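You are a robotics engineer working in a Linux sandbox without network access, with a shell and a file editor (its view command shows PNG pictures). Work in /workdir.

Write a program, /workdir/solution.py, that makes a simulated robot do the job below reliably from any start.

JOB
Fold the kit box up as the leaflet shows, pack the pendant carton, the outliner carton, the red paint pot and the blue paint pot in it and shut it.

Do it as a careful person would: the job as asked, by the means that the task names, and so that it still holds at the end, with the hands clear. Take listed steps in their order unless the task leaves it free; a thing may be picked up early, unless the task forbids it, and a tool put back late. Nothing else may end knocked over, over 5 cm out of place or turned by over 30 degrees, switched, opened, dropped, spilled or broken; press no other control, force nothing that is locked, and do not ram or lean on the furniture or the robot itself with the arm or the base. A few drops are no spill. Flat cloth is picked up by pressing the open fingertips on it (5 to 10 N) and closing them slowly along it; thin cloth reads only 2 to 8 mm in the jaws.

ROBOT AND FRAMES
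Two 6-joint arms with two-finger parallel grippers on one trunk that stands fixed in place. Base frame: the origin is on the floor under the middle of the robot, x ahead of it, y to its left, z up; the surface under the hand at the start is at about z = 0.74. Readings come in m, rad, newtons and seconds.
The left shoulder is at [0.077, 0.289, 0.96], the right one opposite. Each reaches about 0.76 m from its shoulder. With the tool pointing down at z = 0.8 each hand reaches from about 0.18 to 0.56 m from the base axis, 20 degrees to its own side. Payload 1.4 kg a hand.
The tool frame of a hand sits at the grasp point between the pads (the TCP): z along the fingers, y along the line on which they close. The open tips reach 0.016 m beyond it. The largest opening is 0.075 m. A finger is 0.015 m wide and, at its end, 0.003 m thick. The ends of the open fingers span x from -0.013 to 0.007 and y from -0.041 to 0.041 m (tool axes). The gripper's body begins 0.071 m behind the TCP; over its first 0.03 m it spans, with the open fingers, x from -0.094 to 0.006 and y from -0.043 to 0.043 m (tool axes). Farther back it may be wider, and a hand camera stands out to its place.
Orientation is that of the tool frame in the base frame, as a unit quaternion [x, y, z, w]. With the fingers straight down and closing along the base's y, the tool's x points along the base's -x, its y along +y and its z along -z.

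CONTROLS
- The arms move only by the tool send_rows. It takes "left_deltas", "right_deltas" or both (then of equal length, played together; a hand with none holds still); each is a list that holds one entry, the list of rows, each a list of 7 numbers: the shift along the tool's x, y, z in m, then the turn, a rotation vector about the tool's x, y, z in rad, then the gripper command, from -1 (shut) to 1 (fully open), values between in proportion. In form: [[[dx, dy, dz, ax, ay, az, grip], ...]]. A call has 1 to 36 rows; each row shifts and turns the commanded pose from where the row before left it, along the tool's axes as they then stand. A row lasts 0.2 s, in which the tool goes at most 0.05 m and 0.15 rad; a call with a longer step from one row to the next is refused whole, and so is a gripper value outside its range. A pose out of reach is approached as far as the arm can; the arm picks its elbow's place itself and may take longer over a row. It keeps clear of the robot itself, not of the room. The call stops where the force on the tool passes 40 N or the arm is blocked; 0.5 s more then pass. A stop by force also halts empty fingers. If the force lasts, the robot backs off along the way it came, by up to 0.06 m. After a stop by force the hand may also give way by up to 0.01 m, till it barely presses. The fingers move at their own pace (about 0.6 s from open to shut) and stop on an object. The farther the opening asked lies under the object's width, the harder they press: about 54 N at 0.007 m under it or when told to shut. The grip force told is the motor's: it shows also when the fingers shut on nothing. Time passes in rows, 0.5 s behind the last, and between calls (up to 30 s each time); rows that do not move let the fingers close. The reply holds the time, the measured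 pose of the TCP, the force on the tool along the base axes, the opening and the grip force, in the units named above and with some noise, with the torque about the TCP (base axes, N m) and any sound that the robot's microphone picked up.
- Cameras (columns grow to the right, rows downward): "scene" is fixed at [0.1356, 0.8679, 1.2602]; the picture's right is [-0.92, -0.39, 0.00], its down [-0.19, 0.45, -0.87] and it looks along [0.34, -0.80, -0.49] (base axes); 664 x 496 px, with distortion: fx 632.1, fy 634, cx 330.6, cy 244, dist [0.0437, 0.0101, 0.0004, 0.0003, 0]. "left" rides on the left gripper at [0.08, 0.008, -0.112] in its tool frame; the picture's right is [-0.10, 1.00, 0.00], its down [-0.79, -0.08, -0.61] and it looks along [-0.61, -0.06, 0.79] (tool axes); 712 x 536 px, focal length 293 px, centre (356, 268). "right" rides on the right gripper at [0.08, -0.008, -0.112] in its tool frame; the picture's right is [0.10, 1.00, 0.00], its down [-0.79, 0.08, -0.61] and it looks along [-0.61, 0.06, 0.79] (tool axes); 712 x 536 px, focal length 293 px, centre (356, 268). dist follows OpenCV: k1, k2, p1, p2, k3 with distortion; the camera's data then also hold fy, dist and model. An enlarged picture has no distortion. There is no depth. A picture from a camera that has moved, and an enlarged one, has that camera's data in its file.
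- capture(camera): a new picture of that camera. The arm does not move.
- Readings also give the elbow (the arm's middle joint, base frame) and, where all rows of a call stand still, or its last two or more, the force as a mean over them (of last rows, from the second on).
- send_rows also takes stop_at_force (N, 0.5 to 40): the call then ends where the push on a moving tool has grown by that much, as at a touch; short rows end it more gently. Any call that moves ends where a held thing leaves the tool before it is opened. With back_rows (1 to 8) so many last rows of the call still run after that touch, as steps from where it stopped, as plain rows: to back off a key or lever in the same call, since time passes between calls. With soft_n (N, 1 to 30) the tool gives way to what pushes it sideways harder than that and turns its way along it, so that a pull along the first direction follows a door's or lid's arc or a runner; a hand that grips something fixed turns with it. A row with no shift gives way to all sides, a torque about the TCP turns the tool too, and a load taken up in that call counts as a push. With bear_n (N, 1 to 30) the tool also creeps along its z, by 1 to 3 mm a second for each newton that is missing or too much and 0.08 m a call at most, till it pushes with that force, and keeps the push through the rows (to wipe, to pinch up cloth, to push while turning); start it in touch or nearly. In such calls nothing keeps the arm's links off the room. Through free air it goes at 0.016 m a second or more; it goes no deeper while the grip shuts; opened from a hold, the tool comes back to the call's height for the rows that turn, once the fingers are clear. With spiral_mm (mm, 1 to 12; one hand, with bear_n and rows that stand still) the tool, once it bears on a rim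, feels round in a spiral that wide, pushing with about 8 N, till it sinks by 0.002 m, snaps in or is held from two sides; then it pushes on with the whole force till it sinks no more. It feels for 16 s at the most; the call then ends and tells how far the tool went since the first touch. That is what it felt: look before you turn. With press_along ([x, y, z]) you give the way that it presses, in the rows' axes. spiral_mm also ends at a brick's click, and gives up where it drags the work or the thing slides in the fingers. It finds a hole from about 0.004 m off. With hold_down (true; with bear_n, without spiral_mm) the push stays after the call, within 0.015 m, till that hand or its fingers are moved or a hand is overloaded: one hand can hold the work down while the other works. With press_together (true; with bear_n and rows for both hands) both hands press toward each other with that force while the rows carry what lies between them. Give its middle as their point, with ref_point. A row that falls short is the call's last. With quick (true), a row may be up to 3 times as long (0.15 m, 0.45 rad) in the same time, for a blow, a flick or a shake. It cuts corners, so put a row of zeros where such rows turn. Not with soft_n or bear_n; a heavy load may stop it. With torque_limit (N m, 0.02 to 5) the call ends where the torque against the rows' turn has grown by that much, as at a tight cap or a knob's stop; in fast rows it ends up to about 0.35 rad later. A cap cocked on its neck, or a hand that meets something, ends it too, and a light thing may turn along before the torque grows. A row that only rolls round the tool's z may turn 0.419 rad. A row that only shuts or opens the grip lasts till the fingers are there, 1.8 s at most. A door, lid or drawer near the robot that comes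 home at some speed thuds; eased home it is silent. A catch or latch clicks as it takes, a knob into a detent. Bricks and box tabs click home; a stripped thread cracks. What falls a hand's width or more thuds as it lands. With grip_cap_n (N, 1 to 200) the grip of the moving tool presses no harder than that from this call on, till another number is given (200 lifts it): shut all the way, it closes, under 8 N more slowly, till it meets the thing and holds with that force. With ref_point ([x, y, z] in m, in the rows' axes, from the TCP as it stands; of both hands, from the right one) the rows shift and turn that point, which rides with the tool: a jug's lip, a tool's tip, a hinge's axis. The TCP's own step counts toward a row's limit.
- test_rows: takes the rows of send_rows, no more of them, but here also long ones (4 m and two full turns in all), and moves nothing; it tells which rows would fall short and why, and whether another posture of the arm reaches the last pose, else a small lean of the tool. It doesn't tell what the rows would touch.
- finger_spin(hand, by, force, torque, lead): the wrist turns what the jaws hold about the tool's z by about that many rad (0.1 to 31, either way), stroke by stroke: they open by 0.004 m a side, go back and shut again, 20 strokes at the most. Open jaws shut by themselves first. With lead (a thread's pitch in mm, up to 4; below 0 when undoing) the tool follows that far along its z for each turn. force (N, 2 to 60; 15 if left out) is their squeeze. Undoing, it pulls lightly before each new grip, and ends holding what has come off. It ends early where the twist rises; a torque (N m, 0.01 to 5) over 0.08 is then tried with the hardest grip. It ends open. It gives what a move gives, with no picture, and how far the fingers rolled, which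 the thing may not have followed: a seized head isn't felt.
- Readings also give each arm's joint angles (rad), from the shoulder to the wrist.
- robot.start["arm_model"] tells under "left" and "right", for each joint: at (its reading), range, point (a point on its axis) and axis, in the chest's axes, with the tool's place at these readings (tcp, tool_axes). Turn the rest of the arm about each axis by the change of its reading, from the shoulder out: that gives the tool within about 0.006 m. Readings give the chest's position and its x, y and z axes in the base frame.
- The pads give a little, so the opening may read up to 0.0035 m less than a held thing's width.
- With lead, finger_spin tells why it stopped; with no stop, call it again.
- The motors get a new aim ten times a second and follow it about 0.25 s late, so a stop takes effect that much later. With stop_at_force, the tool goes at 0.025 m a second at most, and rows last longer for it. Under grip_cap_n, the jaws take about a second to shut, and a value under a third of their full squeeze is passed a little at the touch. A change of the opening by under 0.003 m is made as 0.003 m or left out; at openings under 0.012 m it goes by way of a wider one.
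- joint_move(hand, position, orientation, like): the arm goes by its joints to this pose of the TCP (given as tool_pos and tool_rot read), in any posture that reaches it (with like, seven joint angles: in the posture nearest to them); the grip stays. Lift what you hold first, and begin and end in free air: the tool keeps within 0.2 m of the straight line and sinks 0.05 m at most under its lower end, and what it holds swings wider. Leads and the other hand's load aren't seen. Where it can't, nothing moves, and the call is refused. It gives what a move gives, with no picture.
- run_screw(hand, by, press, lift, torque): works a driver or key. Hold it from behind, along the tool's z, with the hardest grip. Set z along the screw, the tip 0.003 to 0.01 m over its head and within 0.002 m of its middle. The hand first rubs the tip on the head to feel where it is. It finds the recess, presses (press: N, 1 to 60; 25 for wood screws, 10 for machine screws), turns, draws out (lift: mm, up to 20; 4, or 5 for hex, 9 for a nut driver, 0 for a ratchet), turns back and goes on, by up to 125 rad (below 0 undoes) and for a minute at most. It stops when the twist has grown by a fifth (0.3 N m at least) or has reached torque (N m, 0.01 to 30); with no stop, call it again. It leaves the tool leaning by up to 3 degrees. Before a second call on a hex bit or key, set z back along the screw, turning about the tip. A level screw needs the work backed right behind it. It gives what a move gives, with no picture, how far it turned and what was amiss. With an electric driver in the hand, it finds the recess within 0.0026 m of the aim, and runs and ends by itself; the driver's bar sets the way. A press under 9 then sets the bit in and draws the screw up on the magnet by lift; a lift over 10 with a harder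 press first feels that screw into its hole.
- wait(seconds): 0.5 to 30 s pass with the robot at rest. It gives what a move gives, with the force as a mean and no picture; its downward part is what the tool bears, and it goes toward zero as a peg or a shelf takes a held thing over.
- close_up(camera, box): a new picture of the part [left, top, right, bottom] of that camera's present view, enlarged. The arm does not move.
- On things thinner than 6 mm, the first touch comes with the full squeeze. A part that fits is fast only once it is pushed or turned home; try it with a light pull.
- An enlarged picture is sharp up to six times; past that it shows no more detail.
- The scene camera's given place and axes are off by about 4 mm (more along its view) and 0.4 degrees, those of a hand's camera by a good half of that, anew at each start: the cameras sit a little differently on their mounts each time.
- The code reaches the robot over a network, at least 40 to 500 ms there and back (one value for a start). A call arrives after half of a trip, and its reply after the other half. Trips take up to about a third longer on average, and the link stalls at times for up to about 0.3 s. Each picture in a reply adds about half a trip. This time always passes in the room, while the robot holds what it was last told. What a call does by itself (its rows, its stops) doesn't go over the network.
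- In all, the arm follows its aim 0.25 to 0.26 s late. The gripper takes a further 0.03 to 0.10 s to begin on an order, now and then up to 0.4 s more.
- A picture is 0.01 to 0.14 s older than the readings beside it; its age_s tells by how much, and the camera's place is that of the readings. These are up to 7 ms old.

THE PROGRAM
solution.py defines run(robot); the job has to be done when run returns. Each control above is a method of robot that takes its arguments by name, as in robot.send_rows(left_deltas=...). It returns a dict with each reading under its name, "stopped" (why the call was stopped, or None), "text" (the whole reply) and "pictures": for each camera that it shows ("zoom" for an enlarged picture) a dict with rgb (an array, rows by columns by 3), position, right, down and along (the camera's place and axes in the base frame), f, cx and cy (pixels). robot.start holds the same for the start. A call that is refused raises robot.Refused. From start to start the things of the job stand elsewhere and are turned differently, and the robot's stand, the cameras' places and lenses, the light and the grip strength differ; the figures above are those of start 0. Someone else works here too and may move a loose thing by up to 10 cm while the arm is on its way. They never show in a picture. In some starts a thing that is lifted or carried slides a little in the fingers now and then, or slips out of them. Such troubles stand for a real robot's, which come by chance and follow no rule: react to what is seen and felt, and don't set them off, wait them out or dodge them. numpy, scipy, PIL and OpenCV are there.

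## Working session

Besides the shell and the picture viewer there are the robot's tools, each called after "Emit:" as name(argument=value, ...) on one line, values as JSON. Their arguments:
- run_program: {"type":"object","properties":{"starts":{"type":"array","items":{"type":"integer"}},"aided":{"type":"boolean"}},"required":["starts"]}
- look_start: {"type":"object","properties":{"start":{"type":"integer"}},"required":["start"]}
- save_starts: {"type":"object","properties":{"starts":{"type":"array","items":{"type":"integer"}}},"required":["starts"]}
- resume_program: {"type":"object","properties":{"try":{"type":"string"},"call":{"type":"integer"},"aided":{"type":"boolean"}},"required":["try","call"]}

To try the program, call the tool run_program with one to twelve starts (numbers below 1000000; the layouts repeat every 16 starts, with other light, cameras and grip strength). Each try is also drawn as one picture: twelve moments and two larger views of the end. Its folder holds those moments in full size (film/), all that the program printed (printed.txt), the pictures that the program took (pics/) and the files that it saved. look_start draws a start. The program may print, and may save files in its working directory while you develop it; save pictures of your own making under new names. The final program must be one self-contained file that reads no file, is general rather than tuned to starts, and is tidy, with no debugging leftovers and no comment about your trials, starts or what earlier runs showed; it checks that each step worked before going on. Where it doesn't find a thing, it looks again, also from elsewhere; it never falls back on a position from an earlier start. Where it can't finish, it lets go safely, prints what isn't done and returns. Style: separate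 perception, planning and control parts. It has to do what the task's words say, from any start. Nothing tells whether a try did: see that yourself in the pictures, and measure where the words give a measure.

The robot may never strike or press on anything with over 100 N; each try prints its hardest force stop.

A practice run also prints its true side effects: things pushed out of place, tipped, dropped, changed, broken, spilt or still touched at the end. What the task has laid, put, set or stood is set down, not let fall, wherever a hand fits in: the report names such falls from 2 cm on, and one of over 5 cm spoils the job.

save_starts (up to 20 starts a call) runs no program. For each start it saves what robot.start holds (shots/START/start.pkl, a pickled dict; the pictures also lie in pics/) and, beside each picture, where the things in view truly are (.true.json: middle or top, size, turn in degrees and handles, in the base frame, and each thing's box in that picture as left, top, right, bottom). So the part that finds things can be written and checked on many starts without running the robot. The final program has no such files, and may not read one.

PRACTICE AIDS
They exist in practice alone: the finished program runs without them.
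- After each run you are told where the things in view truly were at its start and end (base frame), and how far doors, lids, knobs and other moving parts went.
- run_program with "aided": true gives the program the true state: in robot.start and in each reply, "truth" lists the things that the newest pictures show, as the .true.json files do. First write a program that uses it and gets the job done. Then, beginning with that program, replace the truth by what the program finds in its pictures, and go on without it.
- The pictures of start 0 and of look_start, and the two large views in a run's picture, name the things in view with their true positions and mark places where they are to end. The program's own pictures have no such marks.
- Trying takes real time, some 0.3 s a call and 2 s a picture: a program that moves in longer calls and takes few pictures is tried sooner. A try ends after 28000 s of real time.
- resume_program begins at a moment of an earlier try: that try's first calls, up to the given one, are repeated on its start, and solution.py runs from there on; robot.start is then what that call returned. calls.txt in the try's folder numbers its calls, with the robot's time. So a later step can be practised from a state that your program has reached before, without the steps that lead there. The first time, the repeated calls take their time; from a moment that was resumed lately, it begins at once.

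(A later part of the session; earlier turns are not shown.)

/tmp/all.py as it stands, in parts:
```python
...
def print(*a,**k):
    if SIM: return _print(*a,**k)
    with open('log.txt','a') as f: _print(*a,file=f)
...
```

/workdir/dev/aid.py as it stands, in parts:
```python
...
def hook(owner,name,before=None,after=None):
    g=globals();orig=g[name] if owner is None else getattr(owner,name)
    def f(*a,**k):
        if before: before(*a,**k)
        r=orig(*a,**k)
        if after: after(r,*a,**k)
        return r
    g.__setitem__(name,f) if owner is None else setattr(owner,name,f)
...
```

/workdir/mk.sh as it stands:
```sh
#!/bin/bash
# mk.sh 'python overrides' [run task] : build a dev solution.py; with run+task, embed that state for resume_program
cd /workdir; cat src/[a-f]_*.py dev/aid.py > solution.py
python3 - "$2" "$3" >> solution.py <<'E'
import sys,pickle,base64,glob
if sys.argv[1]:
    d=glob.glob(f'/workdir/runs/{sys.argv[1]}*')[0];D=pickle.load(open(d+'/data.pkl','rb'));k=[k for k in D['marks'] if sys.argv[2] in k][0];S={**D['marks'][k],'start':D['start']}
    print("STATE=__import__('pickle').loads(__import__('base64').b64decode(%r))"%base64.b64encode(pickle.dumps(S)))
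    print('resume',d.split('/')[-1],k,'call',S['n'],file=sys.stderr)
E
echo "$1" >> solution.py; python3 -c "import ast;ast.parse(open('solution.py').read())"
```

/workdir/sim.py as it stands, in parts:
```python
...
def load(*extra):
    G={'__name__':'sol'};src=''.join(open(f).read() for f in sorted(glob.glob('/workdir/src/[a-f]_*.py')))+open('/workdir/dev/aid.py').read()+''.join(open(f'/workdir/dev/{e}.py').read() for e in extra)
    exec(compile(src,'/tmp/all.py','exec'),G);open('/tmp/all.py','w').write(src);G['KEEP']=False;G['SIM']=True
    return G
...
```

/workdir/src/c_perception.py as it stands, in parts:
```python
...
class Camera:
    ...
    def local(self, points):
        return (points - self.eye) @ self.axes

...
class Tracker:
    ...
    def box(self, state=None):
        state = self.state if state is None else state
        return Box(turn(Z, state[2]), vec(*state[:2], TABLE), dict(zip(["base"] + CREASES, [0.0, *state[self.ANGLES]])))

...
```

View /tmp/m.png

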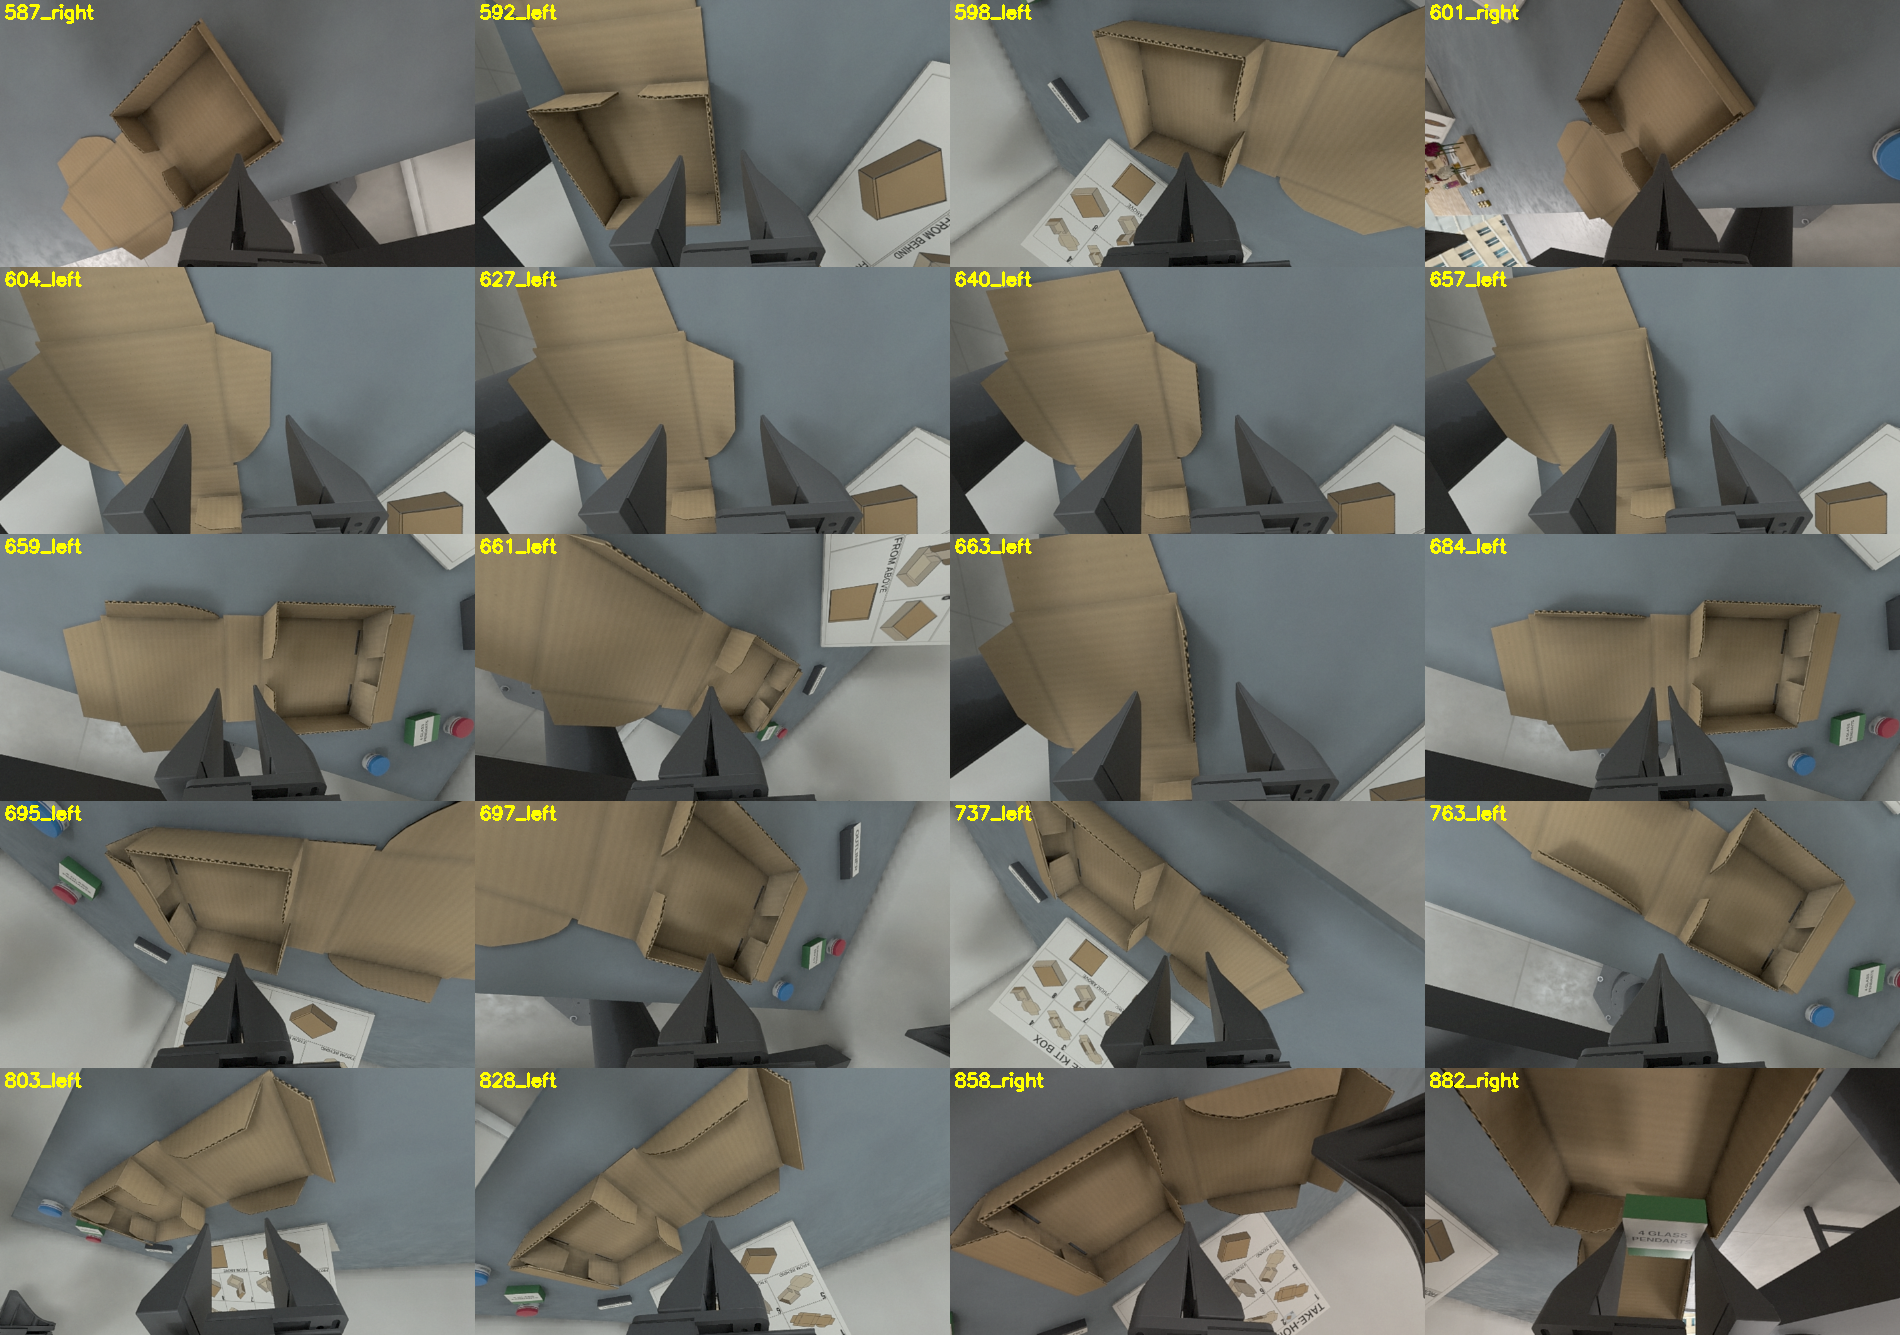

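```bash
cd /workdir && sed -n '/^def plan_latch/,/^def plan_lift_lid/p' src/d_planning.py; grep -n "^LATCHED\|^ROLLED\|^SHUT\|latched" src/*.py; grep -n '"top"\|"inner"\|"front"' src/b_models.py; sed -n '/^class Pushing/,/^class Latching/p' src/e_control.py
```

```text
def plan_latch(arms, room):
    roll = plan_roll(arms, room)
    if roll.score < 0:
        return Latch(roll, Goal(), roll.score)
    box = room.box.folded(ROLLED)
    ridge = box.at(np.sign(box.R[0, 0]) * 56, -74.5, 59.5)
    turns, leans = downward_turns(10, (-10, -5, 0, 5, 10))
    across = np.abs(turns[:, :, 0] @ box.R[:, 1]) > 0.75  # the fingertips' long side finds the narrow top
    presser = arms[HANDS[roll.hand == "left"]]
    choose = plan_hold(presser, replace(room, box=box), ridge[None], (turns[across], leans[across]), 32)
    press, score = choose(swept_spheres(arms[roll.hand], roll.path[-1:]), roll.score)
    return Latch(roll, replace(press, tip=TIP), score)


LID_PARTS = family("back")


def on_lid(wall, lid, reach, depth=0.0):
    """y and z of a point that rides with the lid: reach from its crease, depth toward its inner side."""
    slope = wall + lid
    return (81.5 + 53 * cosd(wall) + reach * cosd(slope) - depth * sind(slope),
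            CARD / 2 + 53 * sind(wall) + reach * sind(slope) + depth * cosd(slope))


def plan_lift_lid(arms, room):
src/b_models.py:60:ROLLED = {"front": 90, "top": 56, "inner": 120, "side+": 89, "side-": 89, "front ear+": 90, "front ear-": 90}
src/b_models.py:61:LATCHED = ROLLED | {"top": 86, "inner": 94}
src/b_models.py:94:    def latched(self):
src/c_perception.py:334:        fixed = np.isin(CREASES, list(LATCHED)) & box.latched
src/d_planning.py:529:SHUT = {"back": 88, "lid": 93, "flap": 86, "wing+": 92, "wing-": 92}
src/e_control.py:595:    def latched(self):
src/e_control.py:625:            if not self.latched:
src/e_control.py:628:        if self.latched:  # out of the pinch, the tabs go all the way down
src/e_control.py:641:        self.hand.move(Goal(grip=36 if self.latched else MAX_OPENING), *[Goal()] * 3, grip_cap=20)
src/e_control.py:644:        return LATCHED if self.latched else {"front": 52, "top": 25 if pinched else 8, "inner": 72 if pinched else 62}
src/f_job.py:166:                loose = [name for name in CREASES if name in loose or not (expected.latched and name in LATCHED)]
28:        "front": Panel("base", (0, -81.5), (-1, 0), whole([(77.5, -134.5), (77.5, -81.5)])),
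29:        "top": Panel("front", (0, -134.5), (-1, 0), whole([(73.5, -141.3), (73.5, -134.5)])),
30:        "inner": Panel("top", (0, -141.3), (-1, 0),
60:ROLLED = {"front": 90, "top": 56, "inner": 120, "side+": 89, "side-": 89, "front ear+": 90, "front ear-": 90}
61:LATCHED = ROLLED | {"top": 86, "inner": 94}
95:        return self.angles["front"] > 80 and self.angles["top"] > 70
class Pushing:
    """One hand follows a path against the card's spring while the other keeps the blank in place."""

    MOST = 11.0
    LEEWAY = 18.0  # how far the blank may slide

    def __init__(self, rig, plan):
        self.rig, self.plan, self.box = rig, plan, rig.room.box
        self.hand = rig.hands[plan.hand]
        self.holder = rig.other(self.hand)
        self.foot, self.shift, self.first_shift = None, np.zeros(3), np.zeros(3)

    def hold_down(self):
        rig, hold = self.rig, replace(self.plan.holder, grip=0.0)
        over = replace(hold, p=hold.p + STANDOFF * Z)
        rig.make_way(self.holder, swept_spheres(self.holder.arm, [over, hold]))
        rig.travel(self.holder, over)
        self.shift = rig.sight(self.holder, self.box, hold.p)
        self.holder.touch_down(hold.p + self.shift, HOLD)
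        self.foot = self.holder.where() - self.shift

    def stop_with(self, path):
        """Sets the other hand's fingertips beside a wall, so that the box cannot slide that way."""
        self.rig.travel(self.holder, path[0])
        self.shift = self.rig.sight(self.holder, self.box, path[-1].p)
        self.holder.move(*(replace(goal, p=goal.p + self.shift, speed=8) for goal in path[1:]))
        self.holder.settle(path[-1].p + self.shift)
        self.foot = self.holder.where() - self.shift

    def approach(self):
        first, second = self.plan.path[:2]
        self.rig.travel(self.hand, replace(first, p=first.p + self.shift))
        self.shift = self.first_shift = self.rig.sight(self.hand, self.box, second.p)
        self.foot = self.holder.where() - self.shift

    def slid(self):
        """How far the blank has moved, taking the other hand along."""
        if self.foot is not None:
            self.shift = (self.holder.where() - self.foot) * (1, 1, 0)
            if np.linalg.norm(self.shift - self.first_shift) > self.LEEWAY:
                raise Trouble("the box slides instead of folding")
        return self.shift

    def step(self, goal):
        pressing = goal.force.any()
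        if pressing:
            self.hand.correct(self.MOST)
        else:
            self.hand.trim = self.hand.trim * 0.3
        self.hand.move(replace(goal, p=goal.p + self.slid(), speed=8 if pressing else 15))
        if goal.dwell:
            self.hand.wait(goal.dwell)

    def follow(self, goals):
        for goal in goals:
            self.step(goal)

    def let_go(self):
        self.foot = None
        self.rig.lift_off(self.holder)

    def run(self):
        self.hold_down()
        self.approach()
        self.follow(self.plan.path[1:])
        self.let_go()


class Latching(Pushing):
```

```bash
cd /workdir && python3 - <<'E'
import glob,pickle,re
for d in sorted(glob.glob('runs/06[0-8]_*'))+sorted(glob.glob('runs/05[5-9]_*')):
    try: D=pickle.load(open(d+'/data.pkl','rb'))
    except Exception: continue
    K=list(D['marks']);k=[i for i,n in enumerate(K) if 'latching' in n]
    if not k or k[0]+1>=len(K): continue
    a=D['marks'][K[k[0]+1]]['ang'];z=D['marks'][K[-1]]['ang']
    if 'top' not in a: continue
    L=open(d+'/log.txt').read();seg=L[L.index('== latching'):].split('\n== ')[0]
    print(d[5:],'top %.0f -> %.0f'%(a['top'],z['top']),'n',D['marks'][K[k[0]]]['n'],D['marks'][K[k[0]+1]]['n'],re.findall(r'SOUND (\d+) ?(.*)',seg),re.findall(r'press (\(.*\))',seg),re.findall(r'push (\w+)',seg))
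E
sed -n '/^    def inspect/,/^    def view_of/p' src/e_control.py; sed -n '/^    def confirm/,/^    def /p' src/e_control.py
```

```text
063_start10 top 79 -> 78 n 523 569 [('559', 'click, click')] ['(70 5,-0)'] ['right']
063_start16 top 89 -> 88 n 564 620 [('609', 'click, click')] ['(90 10,10)'] ['right']
063_start18 top 79 -> 78 n 487 530 [('519', 'click, click')] ['(70 5,-5)'] ['right']
063_start19 top 91 -> 90 n 495 553 [('542', 'click, click')] ['(70 10,-0)'] ['right']
063_start20 top 88 -> 87 n 526 578 [('567', 'click, click')] ['(60 5,5)'] ['right']
063_start21 top 80 -> 79 n 497 544 [('533', 'click, click')] ['(70 10,-0)'] ['right']
063_start22 top 87 -> 86 n 504 555 [('544', 'click, click')] ['(70 5,-0)'] ['right']
063_start23 top 84 -> 83 n 554 608 [('597', 'click, click')] ['(80 10,10)'] ['right']
063_start25 top 80 -> 79 n 489 536 [('524', 'click, click')] ['(60 10,5)'] ['right']
063_start26 top 79 -> 78 n 465 512 [('502', 'click, click')] ['(80 10,5)'] ['right']
063_start27 top 80 -> 79 n 555 613 [('603', 'click, click')] ['(90 10,10)'] ['right']
064_start28 top 84 -> 84 n 504 555 [('544', 'click, click')] ['(80 10,10)'] ['right']
064_start29 top 84 -> 83 n 529 580 [('569', 'click, click')] ['(70 10,-0)'] ['right']
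064_start30 top 79 -> 78 n 481 536 [('527', 'click, click')] ['(70 10,-0)'] ['right']
064_start31 top 79 -> 78 n 531 581 [('569', 'click, click')] ['(80 10,10)'] ['right']
064_start32 top 90 -> 88 n 549 605 [('593', 'click, click')] ['(60 5,5)'] ['right']
064_start33 top 86 -> 85 n 466 518 [('506', 'click, click')] ['(60 5,5)'] ['right']
064_start34 top 86 -> 85 n 477 530 [('519', 'click, click')] ['(70 5,-5)'] ['right']
064_start35 top 87 -> 86 n 560 613 [('602', 'click, click')] ['(70 10,-0)'] ['right']
064_start36 top 89 -> 88 n 567 619 [('608', 'click, click')] ['(70 5,5)'] ['right']
064_start37 top 78 -> 78 n 537 588 [('577', 'click, click')] ['(70 10,-0)'] ['right']
064_start38 top 87 -> 86 n 482 535 [('524', 'click, click')] ['(70 10,-0)'] ['right']
064_start40 top 79 -> 78 n 567 612 [('603', 'click, click')] ['(-60 10,-5)'] ['left']
065_start30 top 79 -> 79 n 481 558 [('544', 'click, click')] ['(70 10,-0)'] ['right']
066_start30 top 88 -> 88 n 481 559 [('544', 'click, click')] ['(70 10,-0)'] ['right']
055_start0 top 86 -> 84 n 617 685 [('673', 'click, click')] ['(90 10,5)'] ['right']
055_start1 top 79 -> 77 n 466 536 [('525', 'click, click')] ['(80 10,10)'] ['right']
055_start10 top 84 -> 83 n 493 563 [('551', 'click, click')] ['(70 10,5)'] ['right']
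055_start11 top 81 -> 80 n 506 577 [('565', 'click, click')] ['(90 10,10)'] ['right']
055_start15 top 85 -> 84 n 503 586 [('574', 'click, click')] ['(80 10,5)'] ['right']
055_start2 top 79 -> 79 n 473 548 [('536', 'click, click')] ['(80 10,-5)'] ['right']
055_start3 top 79 -> 77 n 518 591 [('580', 'click, click')] ['(70 10,-0)'] ['right']
055_start4 top 89 -> 88 n 540 620 [('608', 'click, click')] ['(80 10,10)'] ['right']
055_start6 top 89 -> 88 n 468 539 [('527', 'click, click')] ['(70 5,-0)'] ['right']
055_start8 top 85 -> 84 n 588 656 [('644', 'click, click')] ['(-70 10,-0)'] ['left']
055_start9 top 79 -> 78 n 434 507 [('495', 'click, click')] ['(80 10,5)'] ['right']
057_start11 top 80 -> 79 n 503 561 [('551', 'click, click')] ['(90 10,10)'] ['right']
057_start12 top 82 -> 81 n 463 516 [('505', 'click, click')] ['(80 10,5)'] ['right']
057_start13 top 90 -> 89 n 543 878 [('867', 'click, click')] ['(70 10,-0)', '(70 10,-0)', '(80 10,5)', '(80 10,5)', '(90 10,5)', '(90 10,10)'] ['right', 'right', 'right', 'right', 'right', 'right']
057_start14 top 78 -> 77 n 469 517 [('507', 'click, click')] ['(70 10,-0)'] ['right']
057_start15 top 86 -> 85 n 498 549 [('539', 'click, click')] ['(80 10,5)'] ['right']
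057_start17 top 88 -> 86 n 502 598 [('587', 'click, click')] ['(60 10,10)', '(60 5,5)'] ['right', 'right']
057_start19 top 83 -> 83 n 563 616 [('605', 'click, click')] ['(70 10,-0)'] ['right']
057_start2 top 87 -> 86 n 465 517 [('506', 'click, click')] ['(70 5,-5)'] ['right']
057_start5 top 80 -> 78 n 532 577 [('566', 'click, click')] ['(70 10,-0)'] ['right']
057_start7 top 85 -> 84 n 516 579 [('569', 'click, click')] ['(80 10,10)'] ['right']
057_start8 top 88 -> 86 n 593 648 [('637', 'click, click')] ['(-70 10,-0)'] ['left']
    def inspect(self, box, loose=()):
        """Measures the box after it was handled: it should be like this one, but loose creases may have any angle."""
        wanted = np.r_[Tracker.PLACE, self.tracker.angles(loose)]
        for attempt in range(2):
            if attempt:
                box = locate_box(self.survey(), box, 60) or box
            self.expect(box, 10, 5)
            target = np.mean([box.middle(name) for name in ("base", *loose, *loose)], 0)
            views = [self.best_view(target, wanted)]
            for enough in (Tracker.SURE, Tracker.ENOUGH):
                views.append(self.best_view(target, wanted, views))
                before = self.tracker.state, self.tracker.covariance
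                if self.confirm(views, loose, enough):
                    return
                self.tracker.adopt(*before)
        raise Trouble("the box is not to be seen as it should be")


class Levering:
    """Folds a panel with one hand that is anchored on the parent panel. In each pass the jaws bite
    the panel's edge and the hand rolls; the crease keeps a part of that, and the next bite is deeper."""

    CLEAR = 2.5  # roll at which one finger stands on the card and the other is surely off the table
    FIRST_ROLL = 30.0  # the first bite is too shallow for more
    BITE, SQUEEZE, INWARD = 12.0, 8.5, 0.08
    DWELL, LONG_DWELL = 7.0, 18.0

    def __init__(self, rig, lever):
        self.rig, self.lever, self.hand = rig, lever, rig.hands[lever.hand]
        self.foot = None

    @property
    def angle(self):
        return self.rig.room.box.angles[self.lever.fold.name]

    def goal(self, roll, opening, grip=None, pressing=1.0):
        return Goal(self.foot, self.lever.turn(roll), self.lever.tip(opening), opening if grip is None else grip,
                    -pressing * self.lever.press * (Z + self.INWARD * self.lever.out), speed=8)

    def arrive(self):
        rig, lever = self.rig, self.lever
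        rig.park(rig.other(self.hand))
        rig.travel(self.hand, Goal(lever.foot + STANDOFF * Z, lever.turn(0), lever.tip(MAX_OPENING), MAX_OPENING))
        rig.sight(self.hand, rig.room.box, lever.foot)

    def land(self, roll, inset):
        lever = self.lever
        foot = lever.fold.foot(self.rig.room.box, lever.place, inset)
        opening = min(lever.fold.span(self.angle, inset) + Fold.SLACK + 2, MAX_OPENING)
        self.hand.move(Goal(foot + STANDOFF * Z, lever.turn(roll), lever.tip(opening), opening))
        self.foot = self.hand.touch_down(foot, lever.press)
        self.press(roll, opening)

    def press(self, roll, opening, grip=None, cap=None):
        self.foot = vec(*self.foot[:2], self.hand.where(self.lever.tip(self.hand.opening))[2])
        self.hand.move(self.goal(roll, opening, grip), grip_cap=cap)

    def leave(self, opening):
        self.hand.move(self.goal(0, opening, pressing=0), Goal(self.foot + (STANDOFF + 25) * Z, speed=12))

    def probe(self, opening):
        """Rolls the free finger down till the table holds it back. Gives the roll at which it just touches."""
        anchor, least = self.lever.tip(opening), np.inf
        for roll in np.arange(1.2, -8, -0.8):
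            self.press(roll, opening)
            behind = self.hand.where(anchor * (1, -1, 1))[2] - self.hand.where(anchor)[2] - opening * sind(roll)
            least = min(least, behind)
            if behind > least + 1.3:
                break
        return roll + np.degrees((behind - least - 0.5) / opening)

    def bite(self, roll, span, cap):
        """Closes the jaws slowly on the edge. A free finger that sticks on the table is eased."""
        for eased in (0, 0.5, 1.0):
            steps = np.arange(self.hand.opening - 3.2, span - 14, -3.2)
            self.hand.move(*(self.goal(roll + eased, max(grip, span - 2), grip) for grip in steps), grip_cap=cap)
            if self.hand.opening < span + 4:
                break

    def one_pass(self):
        """Gives the angle at which the panel should rest afterward."""
        hand, fold, angle = self.hand, self.lever.fold, self.angle
        inset, flat = fold.inset(angle), angle < 8
        rolls = (7, min(self.FIRST_ROLL, self.lever.most)) if flat else np.linspace(0, self.lever.most, 4)[1:]
        self.land(self.CLEAR if flat else 0.0, inset)
        wide, cap, rolled = hand.opening, self.BITE if flat else self.SQUEEZE, 0.0
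        self.bite(self.probe(wide) if flat else 0.0, fold.span(angle, inset), cap)
        for roll in rolls:
            if hand.squeeze > 2 or not flat:
                grip = max(hand.opening - (17 if flat else 13), fold.narrowest(roll, inset) - 4)
                self.press(roll, hand.opening - 3, grip, cap)
                rolled = roll
        if rolled > 10:
            hand.wait(self.DWELL)
            hand.move(self.goal(rolled, hand.opening + 6), self.goal(rolled * 0.6, wide), self.goal(0, wide))
            angle = max(angle, rest_angle(angle + rolled))
        self.leave(wide)
        return angle

    def lift(self, wanted):
        """Passes till the panel rests at the wanted angle. Gives the angle."""
        rig, name = self.rig, self.lever.fold.name
        self.arrive()
        for _ in range(5):
            before, after = self.angle, self.one_pass()
            rig.expect(rig.room.box.folded({name: after}), 4, 1.5)
            missed = after == before < 8
            if missed or not rig.confirm([rig.view(self.hand)], [name]) or not before + 3 < self.angle < wanted:
                break
        return self.angle

    def push_over(self):
        """Closes the jaws on a panel that is half up, till the free fingertip has pushed it far past square."""
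        fold, most = self.lever.fold, self.lever.most
        inset, last = fold.far_inset, fold.last
        narrow = (CARD / 2 * (1 + cosd(last)) + inset * sind(last)) / sind(last - most) - fold.spare
        self.arrive()
        span = fold.span(self.angle, inset)
        self.land(2, inset)
        for share in np.linspace(0, 1, 6):
            self.press(2 + share * (most - 2), span - 3 + share * (narrow - span + 3), cap=fold.squeeze)
        self.hand.wait(self.LONG_DWELL)
        self.hand.move(self.goal(most * 0.7, narrow + 14), self.goal(most * 0.3, inset + 16), self.goal(2, inset + 28))
        self.leave(inset + 28)
        return rest_angle(last)


class Pushing:
    """One hand follows a path against the card's spring while the other keeps the blank in place."""

    MOST = 11.0
    LEEWAY = 18.0  # how far the blank may slide

    def __init__(self, rig, plan):
        self.rig, self.plan, self.box = rig, plan, rig.room.box
        self.hand = rig.hands[plan.hand]
        self.holder = rig.other(self.hand)
        self.foot, self.shift, self.first_shift = None, np.zeros(3), np.zeros(3)

    def hold_down(self):
        rig, hold = self.rig, replace(self.plan.holder, grip=0.0)
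        over = replace(hold, p=hold.p + STANDOFF * Z)
        rig.make_way(self.holder, swept_spheres(self.holder.arm, [over, hold]))
        rig.travel(self.holder, over)
        self.shift = rig.sight(self.holder, self.box, hold.p)
        self.holder.touch_down(hold.p + self.shift, HOLD)
        self.foot = self.holder.where() - self.shift

    def stop_with(self, path):
        """Sets the other hand's fingertips beside a wall, so that the box cannot slide that way."""
        self.rig.travel(self.holder, path[0])
        self.shift = self.rig.sight(self.holder, self.box, path[-1].p)
        self.holder.move(*(replace(goal, p=goal.p + self.shift, speed=8) for goal in path[1:]))
        self.holder.settle(path[-1].p + self.shift)
        self.foot = self.holder.where() - self.shift

    def approach(self):
        first, second = self.plan.path[:2]
        self.rig.travel(self.hand, replace(first, p=first.p + self.shift))
        self.shift = self.first_shift = self.rig.sight(self.hand, self.box, second.p)
        self.foot = self.holder.where() - self.shift

    def slid(self):
        """How far the blank has moved, taking the other hand along."""
        if self.foot is not None:
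            self.shift = (self.holder.where() - self.foot) * (1, 1, 0)
            if np.linalg.norm(self.shift - self.first_shift) > self.LEEWAY:
                raise Trouble("the box slides instead of folding")
        return self.shift

    def step(self, goal):
        pressing = goal.force.any()
        if pressing:
            self.hand.correct(self.MOST)
        else:
            self.hand.trim = self.hand.trim * 0.3
        self.hand.move(replace(goal, p=goal.p + self.slid(), speed=8 if pressing else 15))
        if goal.dwell:
            self.hand.wait(goal.dwell)

    def follow(self, goals):
        for goal in goals:
            self.step(goal)

    def let_go(self):
        self.foot = None
        self.rig.lift_off(self.holder)

    def run(self):
        self.hold_down()
        self.approach()
        self.follow(self.plan.path[1:])
        self.let_go()


class Latching(Pushing):
    """One hand rolls the inner wall over and pinches it; the other presses on the wall's top till the tabs click."""

    PINCHED = 6.0, 12.0, 26.0  # openings with front wall, ear and inner wall in the jaws: least, snug, largest
    TRIALS = (22, 8), (28, 8), (28, 50), (28, 6), (32, 50), (32, 6)  # force on the top, and squeeze

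    def __init__(self, rig, plan):
        super().__init__(rig, plan.roll)
        self.press, self.clicks = plan.press, rig.link.clicks

    @property
    def latched(self):
        return self.rig.link.clicks >= self.clicks + 2

    def squeeze(self, cap):
        """A hard pinch brings the tabs over their slots; a light one lets them slide down."""
        if self.hand.squeeze > cap + 6:
            self.hand.move(Goal(grip=self.hand.opening + 6), Goal())
        self.hand.move(Goal(grip=0), *[Goal()] * 5, grip_cap=cap)

    def pinch(self):
        """The ears stand proud of the wall, and the inner wall has to wedge them down."""
        (least, snug, largest), goal = self.PINCHED, self.plan.path[-1]
        for number, cap in enumerate((30, 30, 50, 50, 50, 50, 50)):
            if number > 2 and self.hand.opening < snug:
                break
            self.hand.trim = self.hand.trim * (0.4 if self.hand.opening < largest else 1.0)
            self.hand.move(replace(goal, p=goal.p + self.slid()), *[Goal()] * 8, grip_cap=cap)
        self.hand.trim, pinched = np.zeros(6), least < self.hand.opening < largest
        if self.hand.opening < snug:
            self.squeeze(8)
        return pinched

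    def press_home(self):
        rig, presser = self.rig, self.holder
        rig.expect(self.box.folded(ROLLED).moved(*(self.box.origin + self.slid())[:2], self.box.yaw), 4, 2)
        self.let_go()
        rig.travel(presser, replace(self.press, p=self.press.p + self.shift + STANDOFF * Z, grip=0.0))
        rig.take_in(rig.view(presser))
        foot = presser.touch_down(rig.room.box.at(*self.box.local(self.press.p)), 6)
        for force, cap in self.TRIALS:
            if not self.latched:
                presser.move(Goal(foot, force=-force * Z))
                self.squeeze(cap)
        if self.latched:  # out of the pinch, the tabs go all the way down
            self.hand.move(Goal(grip=20), Goal(), Goal())
            presser.move(*[Goal(foot, force=-30 * Z)] * 6)
        presser.move(Goal(foot))

    def run(self):
        """Gives the angles that the creases should have afterward."""
        self.hold_down()
        self.approach()
        self.follow(self.plan.path[1:-1])
        pinched = self.pinch()
        if pinched:
            self.press_home()
        self.hand.move(Goal(grip=36 if self.latched else MAX_OPENING), *[Goal()] * 3, grip_cap=20)
        self.rig.lift_off(self.hand)
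        self.let_go()
        return LATCHED if self.latched else {"front": 52, "top": 25 if pinched else 8, "inner": 72 if pinched else 62}


class Closing:
    """Carries out a plan for shutting the lid."""

    def __init__(self, rig, plan):
        self.rig, self.plan, self.box = rig, plan, rig.room.box
        self.rear, self.fore = Pushing(rig, plan.over), Pushing(rig, plan.tuck)

    def measure(self, angles):
        """Gives the view, after the box was fitted to it."""
        rig = self.rig
        rig.expect(rig.room.box.folded(angles), 7, 3)
        view = rig.view(self.fore.hand)
        if not rig.confirm([view], ("lid", "flap"), sure=0.7):
            raise Trouble("the lid is not to be seen as it should be")
        return view

    def bend_flap(self):
        """Gives the box once the flap's edge hangs over its inside."""
        room, self.fore.shift = self.rig.room, np.zeros(3)
        self.measure({"back": 90, "lid": AJAR})
        strokes = self.plan.flap_strokes(room.box)
        for limit in (-67, -69, -71):
            self.fore.follow(strokes)
            view = self.measure({"flap": 265 - room.box.angles["back"] - room.box.angles["lid"]})
            box = room.box.folded({"flap": measure_flap(view, room.box)})
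            if flap_edge(box)[0] > limit:
                return box
            strokes = self.plan.flap_strokes(box)[-1:]
        self.fore.follow(self.plan.back_off.path[-1:])
        raise Trouble("the flap does not go in")

    def run(self):
        rig, plan, rear, fore = self.rig, self.plan, self.rear, self.fore
        rig.park(rear.hand)
        rear.stop_with(plan.stop.path)
        rear.approach()
        rear.follow(plan.over.path[1:])
        fore.shift, rear.foot = rear.shift, None
        fore.follow(plan.back_off.path)
        box = self.bend_flap()
        shift, astray = box.at(0, -70, 0) - self.box.at(0, -70, 0), rear.hand.where() - plan.over.path[-1].p
        for angle, lower, tuck in zip(LOWERING, plan.lower.path, plan.tuck.path):
            rear.step(lower)
            fore.shift = shift + (rear.hand.where() - lower.p - astray) * (1, 1, 0)
            if angle > box.angles["lid"] - 3:
                fore.step(tuck)
        rear.step(plan.lower.path[-1])
        fore.follow(plan.press.path)
        fore.let_go()


def slide_box(rig, plan):
    """Takes the blank by a raised side and slides it to another place."""
    hand, path = rig.hands[plan.hand], plan.path
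    rig.park(rig.other(hand))
    rig.travel(hand, path[0])
    shift = rig.sight(hand, rig.room.box, path[1].p)
    hand.move(*(replace(goal, p=goal.p + shift) for goal in path[1:4]), grip_cap=20)
    hand.move(*path[4:-2])
    hand.move(Goal(hand.where()), Goal(grip=path[-1].grip))
    hand.move(Goal(hand.where() + path[-1].p - path[-2].p))


def pull_item(rig, plan, item):
    hand, (over, top, end) = rig.hands[plan.hand], plan.path
    shift = rig.check_item(rig.view_from_above(item.origin), item).origin - item.origin
    rig.park(rig.other(hand))
    rig.travel(hand, replace(over, p=over.p + shift))
    foot = hand.touch_down(top.p + shift, PULL)
    hand.move(Goal(foot + end.p - top.p, force=-PULL * Z, speed=5), Goal(force=-PULL * Z))
    item = rig.room.items[item.name] = replace(item, origin=item.origin + shift + (hand.where() - foot) * (1, 1, 0))
    hand.move(Goal(hand.where() + STANDOFF * Z, speed=8))
    rig.check_item(rig.view_from_above(item.origin), item, 25)


class Carrying:
    """Takes an item and sets it down elsewhere."""

    SQUEEZE = 16.0

    def __init__(self, rig, plan):
        self.rig, self.plan, self.hand = rig, plan, rig.hands[plan.hand]
        self.above = HOVER + 25 * (plan.target.origin[2] > TABLE or plan.item.origin[2] > TABLE)

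    @property
    def holding(self):
        return 14 < self.hand.opening < self.plan.width + 7 and self.hand.grip == 0

    def check_hold(self):
        if not self.holding:
            raise Trouble(f"the {self.plan.item.name} is not in the jaws")

    def take(self):
        """Gives the item as it stood."""
        rig, plan, hand = self.rig, self.plan, self.hand
        rig.park(rig.other(hand))
        rig.travel(hand, plan.goal(plan.item, self.above, 16))
        item = rig.check_item(rig.view(hand), plan.item)
        hand.move(plan.goal(item, 35))
        hand.lower_to(plan.goal(item).p, 25, 0)
        hand.move(Goal(grip=0), *[Goal()] * 4, grip_cap=self.SQUEEZE)
        self.check_hold()
        del rig.room.items[item.name]
        return item

    def bring(self, target):
        """Gives the target as it is seen from over it."""
        rig, plan, hand = self.rig, self.plan, self.hand
        self.check_hold()
        rig.travel(hand, replace(plan.goal(target, self.above), grip=0.0), 45.0)
        self.check_hold()
        if target.origin[2] == TABLE:
            return target
        held = replace(target, origin=hand.where() - plan.height * Z)
        shift = rig.sight(hand, rig.room.box, target.origin, [np.vstack([held.rim(0), held.rim(held.size[2])])])
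        return replace(target, origin=target.origin + shift)

    def set_down(self, target):
        hand, goal = self.hand, self.plan.goal(target)
        hand.move(replace(goal, p=goal.p + self.above * Z))
        hand.settle(goal.p)
        hand.lower_to(goal.p, 30, 5)
        self.check_hold()
        hand.move(Goal(grip=self.plan.width + 8), Goal(), Goal())
        hand.move(Goal(hand.aimed()[0] + (self.above + 5) * Z, speed=10))
        try:
            self.rig.check_item(self.rig.view(hand), target)
        except Trouble:
            self.rig.check_item(self.rig.view_from_above(target.origin), target)

    def run(self):
        source = self.take()
        try:
            self.hand.move(self.plan.goal(source, self.above))
            self.set_down(self.bring(self.plan.target))
        except Trouble:
            if self.holding:
                self.hand.move(Goal(vec(*self.hand.where()[:2], self.plan.goal(source, self.above).p[2]), speed=10))
                self.set_down(self.bring(source))
            raise
    def confirm(self, views, loose=(), enough=Tracker.ENOUGH, sure=Tracker.SURE):
        """Whether the views show the box as it is thought to be, but for creases that may have any angle."""
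        shares = self.tracker.explain(views, loose)
        self.room.box = self.tracker.box()
        return shares[-1] >= sure and shares[0] >= enough

    def expect(self, box, shift, swivel):
```

```bash
cd /workdir && cat >> dev/aid.py <<'E'
# ---- seating of the tabs
def _td(r,h,p,*a,**k):
    if 'latching' in NOW[0]: print('    touch',h.name,'aim',np.round(SPY.rig.room.box.local(p),1),'got',np.round(SPY.rig.room.box.local(r),1))
hook(Hand,'touch_down',None,_td)
E
./mk.sh 'UNTIL="lifting the wing"'; sed -n '/^    def touch_down/,/^    def lift_off/p' src/e_control.py | head -70; sed -n '/^    def lift_off/,/^    def /p' src/e_control.py; sed -n '/^def hand_hulls/,/^def /p' src/b_models.py; sed -n 24,36p src/b_models.py; sed -n 300,400p src/c_perception.py
```

```text
    def touch_down(self, p, force):
        """Sets the tip on the surface at p and presses. Returns where it stands."""
        self.lower_to(p, 9, 6)
        foot = self.where()
        self.move(Goal(foot, force=-force * Z))
        return foot


class Rig:
    """Both hands, and what they know of the room."""

    PARKING = block_points((250, 290), (330, 280), (930, 1000))
    LOOKOUT = vec(320, 130, 1000)
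    SURVEY = [(vec(330, 110, 1000), -90, -8, 0), (vec(420, 180, 1050), -10, -25, 0),  # of the left hand
              (vec(370, 310, 1050), 40, -18, -18), (vec(320, 290, 1000), 55, -8, 0)]

    def __init__(self, robot):
        self.link, self.room = Link(robot), Room()
        self.hands = {name: Hand(self.link, name) for name in HANDS}
        self.arms = {name: hand.arm for name, hand in self.hands.items()}
        self.tracker = Tracker(self.arms)
        self.survey_shifts = itertools.cycle([vec(0, 0, 0), vec(20, 35, -15), vec(-10, -30, -10)])

    def other(self, hand):
        return self.hands[HANDS[hand.name == "left"]]

    # --- Moving through free air

    def parking(self, hand):
        """Joint angles at which a hand is out of the way."""
        p = self.PARKING * (1, -hand.arm.mirror[1], 1)
        R = np.array([DOWN] * len(p))
        score = ease(hand.arm, self.room, p, R, TIP, 0, working=False, room_for=25.0)
        return hand.arm.true_joints(p - R @ TIP, R)[np.argmax(score - 0.02 * np.arange(len(p)))]

    def parked_spheres(self):
        """For each hand, where the other one is when it is parked."""
        return {name: np.column_stack(self.other(hand).arm.spheres(self.parking(self.other(hand)), 0))
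                for name, hand in self.hands.items()}

    def swing(self, hand, q, grip, margin=30.0):
        if hand.arm.margin(q) < -0.06:
            raise Trouble(f"the {hand.name} hand cannot reach where it has to go")
        if np.abs(q - hand.aim).max() > 0.03 or grip != hand.grip:
            self.tracker.forget_posture(hand.name)
            hand.swing(plan_route(hand.arm, self.room, hand.aim, q, max(grip, hand.opening), margin,
                                  others=self.other(hand).spheres()), grip)

    def park(self, hand):
        self.swing(hand, self.parking(hand), 0)

    def travel(self, hand, goal, margin=30.0):
        hand.tip = goal.tip
        self.swing(hand, hand.arm.true_joints(goal.p - goal.R @ goal.tip, goal.R), goal.grip, margin)

    def make_way(self, hand, spheres):
        """Parks the other hand unless it is well clear of the spheres that a hand will sweep."""
        other = self.other(hand).spheres()
        if (sphere_distance(other[:, :3], spheres) - other[:, 3]).min() < 60:
            self.park(self.other(hand))

    def lift_off(self, hand):
    def lift_off(self, hand):
        """Stops pressing and draws a hand back along its fingers, tilting them if the arm needs that."""
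        foot, hand.trim = hand.where(), np.zeros(6)
        tilts = sorted(block_points(*[(0, -10, 10, -20, 20, -35, 35)] * 2, (0,)), key=np.linalg.norm)
        turns = exp_rot(np.radians(tilts)) @ hand.aimed()[1]
        ends = foot - 85 * turns[..., 2]
        free = ease(hand.arm, self.room, ends, turns, hand.tip, hand.opening, others=self.other(hand).spheres())
        best = np.argmax(np.where(turns[:, 2, 2] < -0.5, np.minimum(free, 0.4), -99))
        hand.move(Goal(foot + 3 * Z), Goal(ends[best], turns[best], speed=15))

    def withdraw(self, play=MAX_OPENING):
        return half + mirrored(half)

    panels = {
        "base": Panel("", (0, 0), (1, 0), whole([(76.5, -81.5), (76.5, 81.5)])),
        "front": Panel("base", (0, -81.5), (-1, 0), whole([(77.5, -134.5), (77.5, -81.5)])),
        "top": Panel("front", (0, -134.5), (-1, 0), whole([(73.5, -141.3), (73.5, -134.5)])),
        "inner": Panel("top", (0, -141.3), (-1, 0),
                       whole([(24, -191), (25.5, -194), (58, -194), (59.5, -191), (70.5, -191), (73.5, -141.3)])),
        "back": Panel("base", (0, 81.5), (1, 0), whole([(76.5, 81.5), (76.5, 134.5)])),
        "lid": Panel("back", (0, 134.5), (1, 0), whole([(72.3, 134.5), (72.3, 288)])),
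        "flap": Panel("lid", (0, 288), (1, 0), whole([(67, 288), (56, 331)])),
    }
    side = [(76.5, -78.2), (129.5, -78.2), (129.5, 78.2), (76.5, 78.2)]
        spread = np.r_[np.ones(3), np.full(len(CREASES), 0.2), Arm.ERROR_SPREAD, Arm.ERROR_SPREAD]
        self.state, self.covariance = np.zeros(len(spread)), np.diag(spread ** 2)
        for name, arm in arms.items():  # the readings are about right in front of each shoulder
            place = vec(350, -300, 850) * arm.mirror
            q = arm.joints(place, DOWN)
            slopes = np.zeros((3, len(spread)))
            slopes[:, self.ERRORS[name]] = self.camera_slopes(lambda errors: arm.true_pose(q, errors), arm.errors)[:3]
            self.adopt(*self.solve(self.state, slopes, place - 3 * Z - arm.true_pose(q)[0], 1 / vec(3, 3, 8) ** 2))

    def adopt(self, state, covariance):
        self.state, self.covariance = state, covariance
        for name, arm in self.arms.items():
            arm.errors = state[self.ERRORS[name]]

    def box(self, state=None):
        state = self.state if state is None else state
        return Box(turn(Z, state[2]), vec(*state[:2], TABLE), dict(zip(["base"] + CREASES, [0.0, *state[self.ANGLES]])))

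    def angles(self, names):
        return self.ANGLES[np.array([CREASES.index(name) for name in names], int)]

    def reset(self, index, values, spread):
        state, covariance = self.state.copy(), self.covariance.copy()
        covariance[index], covariance[:, index] = 0, 0
        state[index], covariance[index, index] = values, np.square(spread)
        self.adopt(state, covariance)

    def forget_posture(self, hand):
        self.reset(self.ERRORS[hand][Arm.LOCAL], 0, Arm.ERROR_SPREAD[Arm.LOCAL])

    def expect(self, box, shift=8.0, swivel=3.0):
        """The box has been handled, and should now be like this."""
        angles = np.array([box.angles[name] for name in CREASES])
        self.reset(self.PLACE, (*box.origin[:2], box.yaw), (shift, shift, swivel))
        fixed = np.isin(CREASES, list(LATCHED)) & box.latched
        self.reset(self.ANGLES, angles, np.where(fixed, 0.4, np.interp(angles, (4, 20), (0.4, max(swivel, 3.0)))))

    @staticmethod
    def camera_slopes(pose, errors):
        """How a pose shifts and turns with each of the arm's errors."""
        p, R = pose(errors + np.vstack([np.zeros(len(errors)), np.diag(Arm.ERROR_SPREAD * 1e-3)]))
        return (np.column_stack([p[1:] - p[0], log_rot(R[1:] @ R[0].T)]) / (Arm.ERROR_SPREAD[:, None] * 1e-3)).T

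    def solve(self, state, slopes, misses, weights):
        """The state and its covariance after measurements that miss their values at this state."""
        inverse = np.linalg.inv(self.covariance)
        covariance = np.linalg.inv(inverse + slopes.T @ (slopes * weights[:, None]))
        return state + covariance @ (slopes.T @ (weights * misses) + inverse @ (self.state - state)), covariance

    def slopes(self, outline, marks, hand, camera_slopes):
        """How the marks move along their normals with each part of the state, and how far they may be off."""
        index, points, _, normals, _ = marks
        camera, box = outline.camera, outline.box
        local = camera.local(points)
        scale = camera.focal / local[:, 2]
        with_depth = -(normals * local[:, :2]).sum(1) / local[:, 2]
        pull = np.column_stack([normals, with_depth]) * scale[:, None] @ camera.axes.T
        moment = np.cross(points, pull)
        pivots, axes = box.hinges()
        slopes = np.zeros((len(index), len(self.state)))
        slopes[:, :2] = pull[:, :2]
        slopes[:, 2] = np.radians(moment[:, 2] - np.cross(box.origin, pull)[:, 2])
        slopes[:, self.ANGLES] = np.radians(moment @ axes.T - pull @ np.cross(axes, pivots).T) * RIMS.hangs_on[index]
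        slopes[:, self.ERRORS[hand]] = -np.column_stack([pull, moment - np.cross(camera.eye, pull)]) @ camera_slopes
        return slopes, 0.8 + 0.7 * scale

    def fit(self, view, state, radii, ignored=()):
        """Fits the state to a picture, searching ever closer. Also tells for each mark on the outline if it was met."""
        hand, covariance = view.arm.name, self.covariance
        for radius in radii:
            errors = state[self.ERRORS[hand]]
            outline = Outline(self.box(state), view.camera(errors))
            camera_slopes = self.camera_slopes(lambda e: view.arm.camera_pose(view.q, e), errors)
            parts = []
            for marks, find, doubt in ((outline.borders(), find_borders, 1.0), (outline.flutes(), find_flutes, 2.5)):
                marks = in_sight(view.free, [each[~RIMS.of(ignored)[marks[0]]] for each in marks])
                if len(marks[0]) and (find is find_borders or radius <= 8):
                    slopes, noise = self.slopes(outline, marks, hand, camera_slopes)
                    parts.append((slopes, doubt * noise, find(view, marks, radius),
                                  np.full(len(noise), find is find_borders)))
            if not parts:
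                return state, covariance, np.zeros(0, bool)
            slopes, noise, misses, border = (np.concatenate(each) for each in zip(*parts))
            found, misses, better = ~np.isnan(misses), np.nan_to_num(misses), state
            for width in (1.0, 0.5, 0.25, 0.25):
                left = misses - slopes @ (better - state)
                weights = found / (1 + (left / (width * radius + 0.5)) ** 2) ** 2 / (noise * max(radius / 4, 1)) ** 2
                better, covariance = self.solve(state, slopes, misses, weights)
            state = better
        return state, covariance, (found & (np.abs(left) < noise))[border]

    def see_fingertips(self, views):
        """Tells where the camera sits on the hand, from views with fully open jaws."""
        arm, sightings = views[0].arm, [each for view in views for each in find_fingertips(view)]
        for side in (1, -1):
            points, pixels = (np.array([each[i] for each in sightings if each[0][1] * side > 0]) for i in (0, 1))
            agreeing = [np.linalg.norm(pixels - pixel, axis=1) < 1.5 for pixel in pixels]
            if max(map(sum, agreeing), default=0) < 2:
                continue
            chosen = max(agreeing, key=sum)
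            errors = arm.errors + np.vstack([0 * arm.errors, np.diag(Arm.ERROR_SPREAD * 1e-3)])
```

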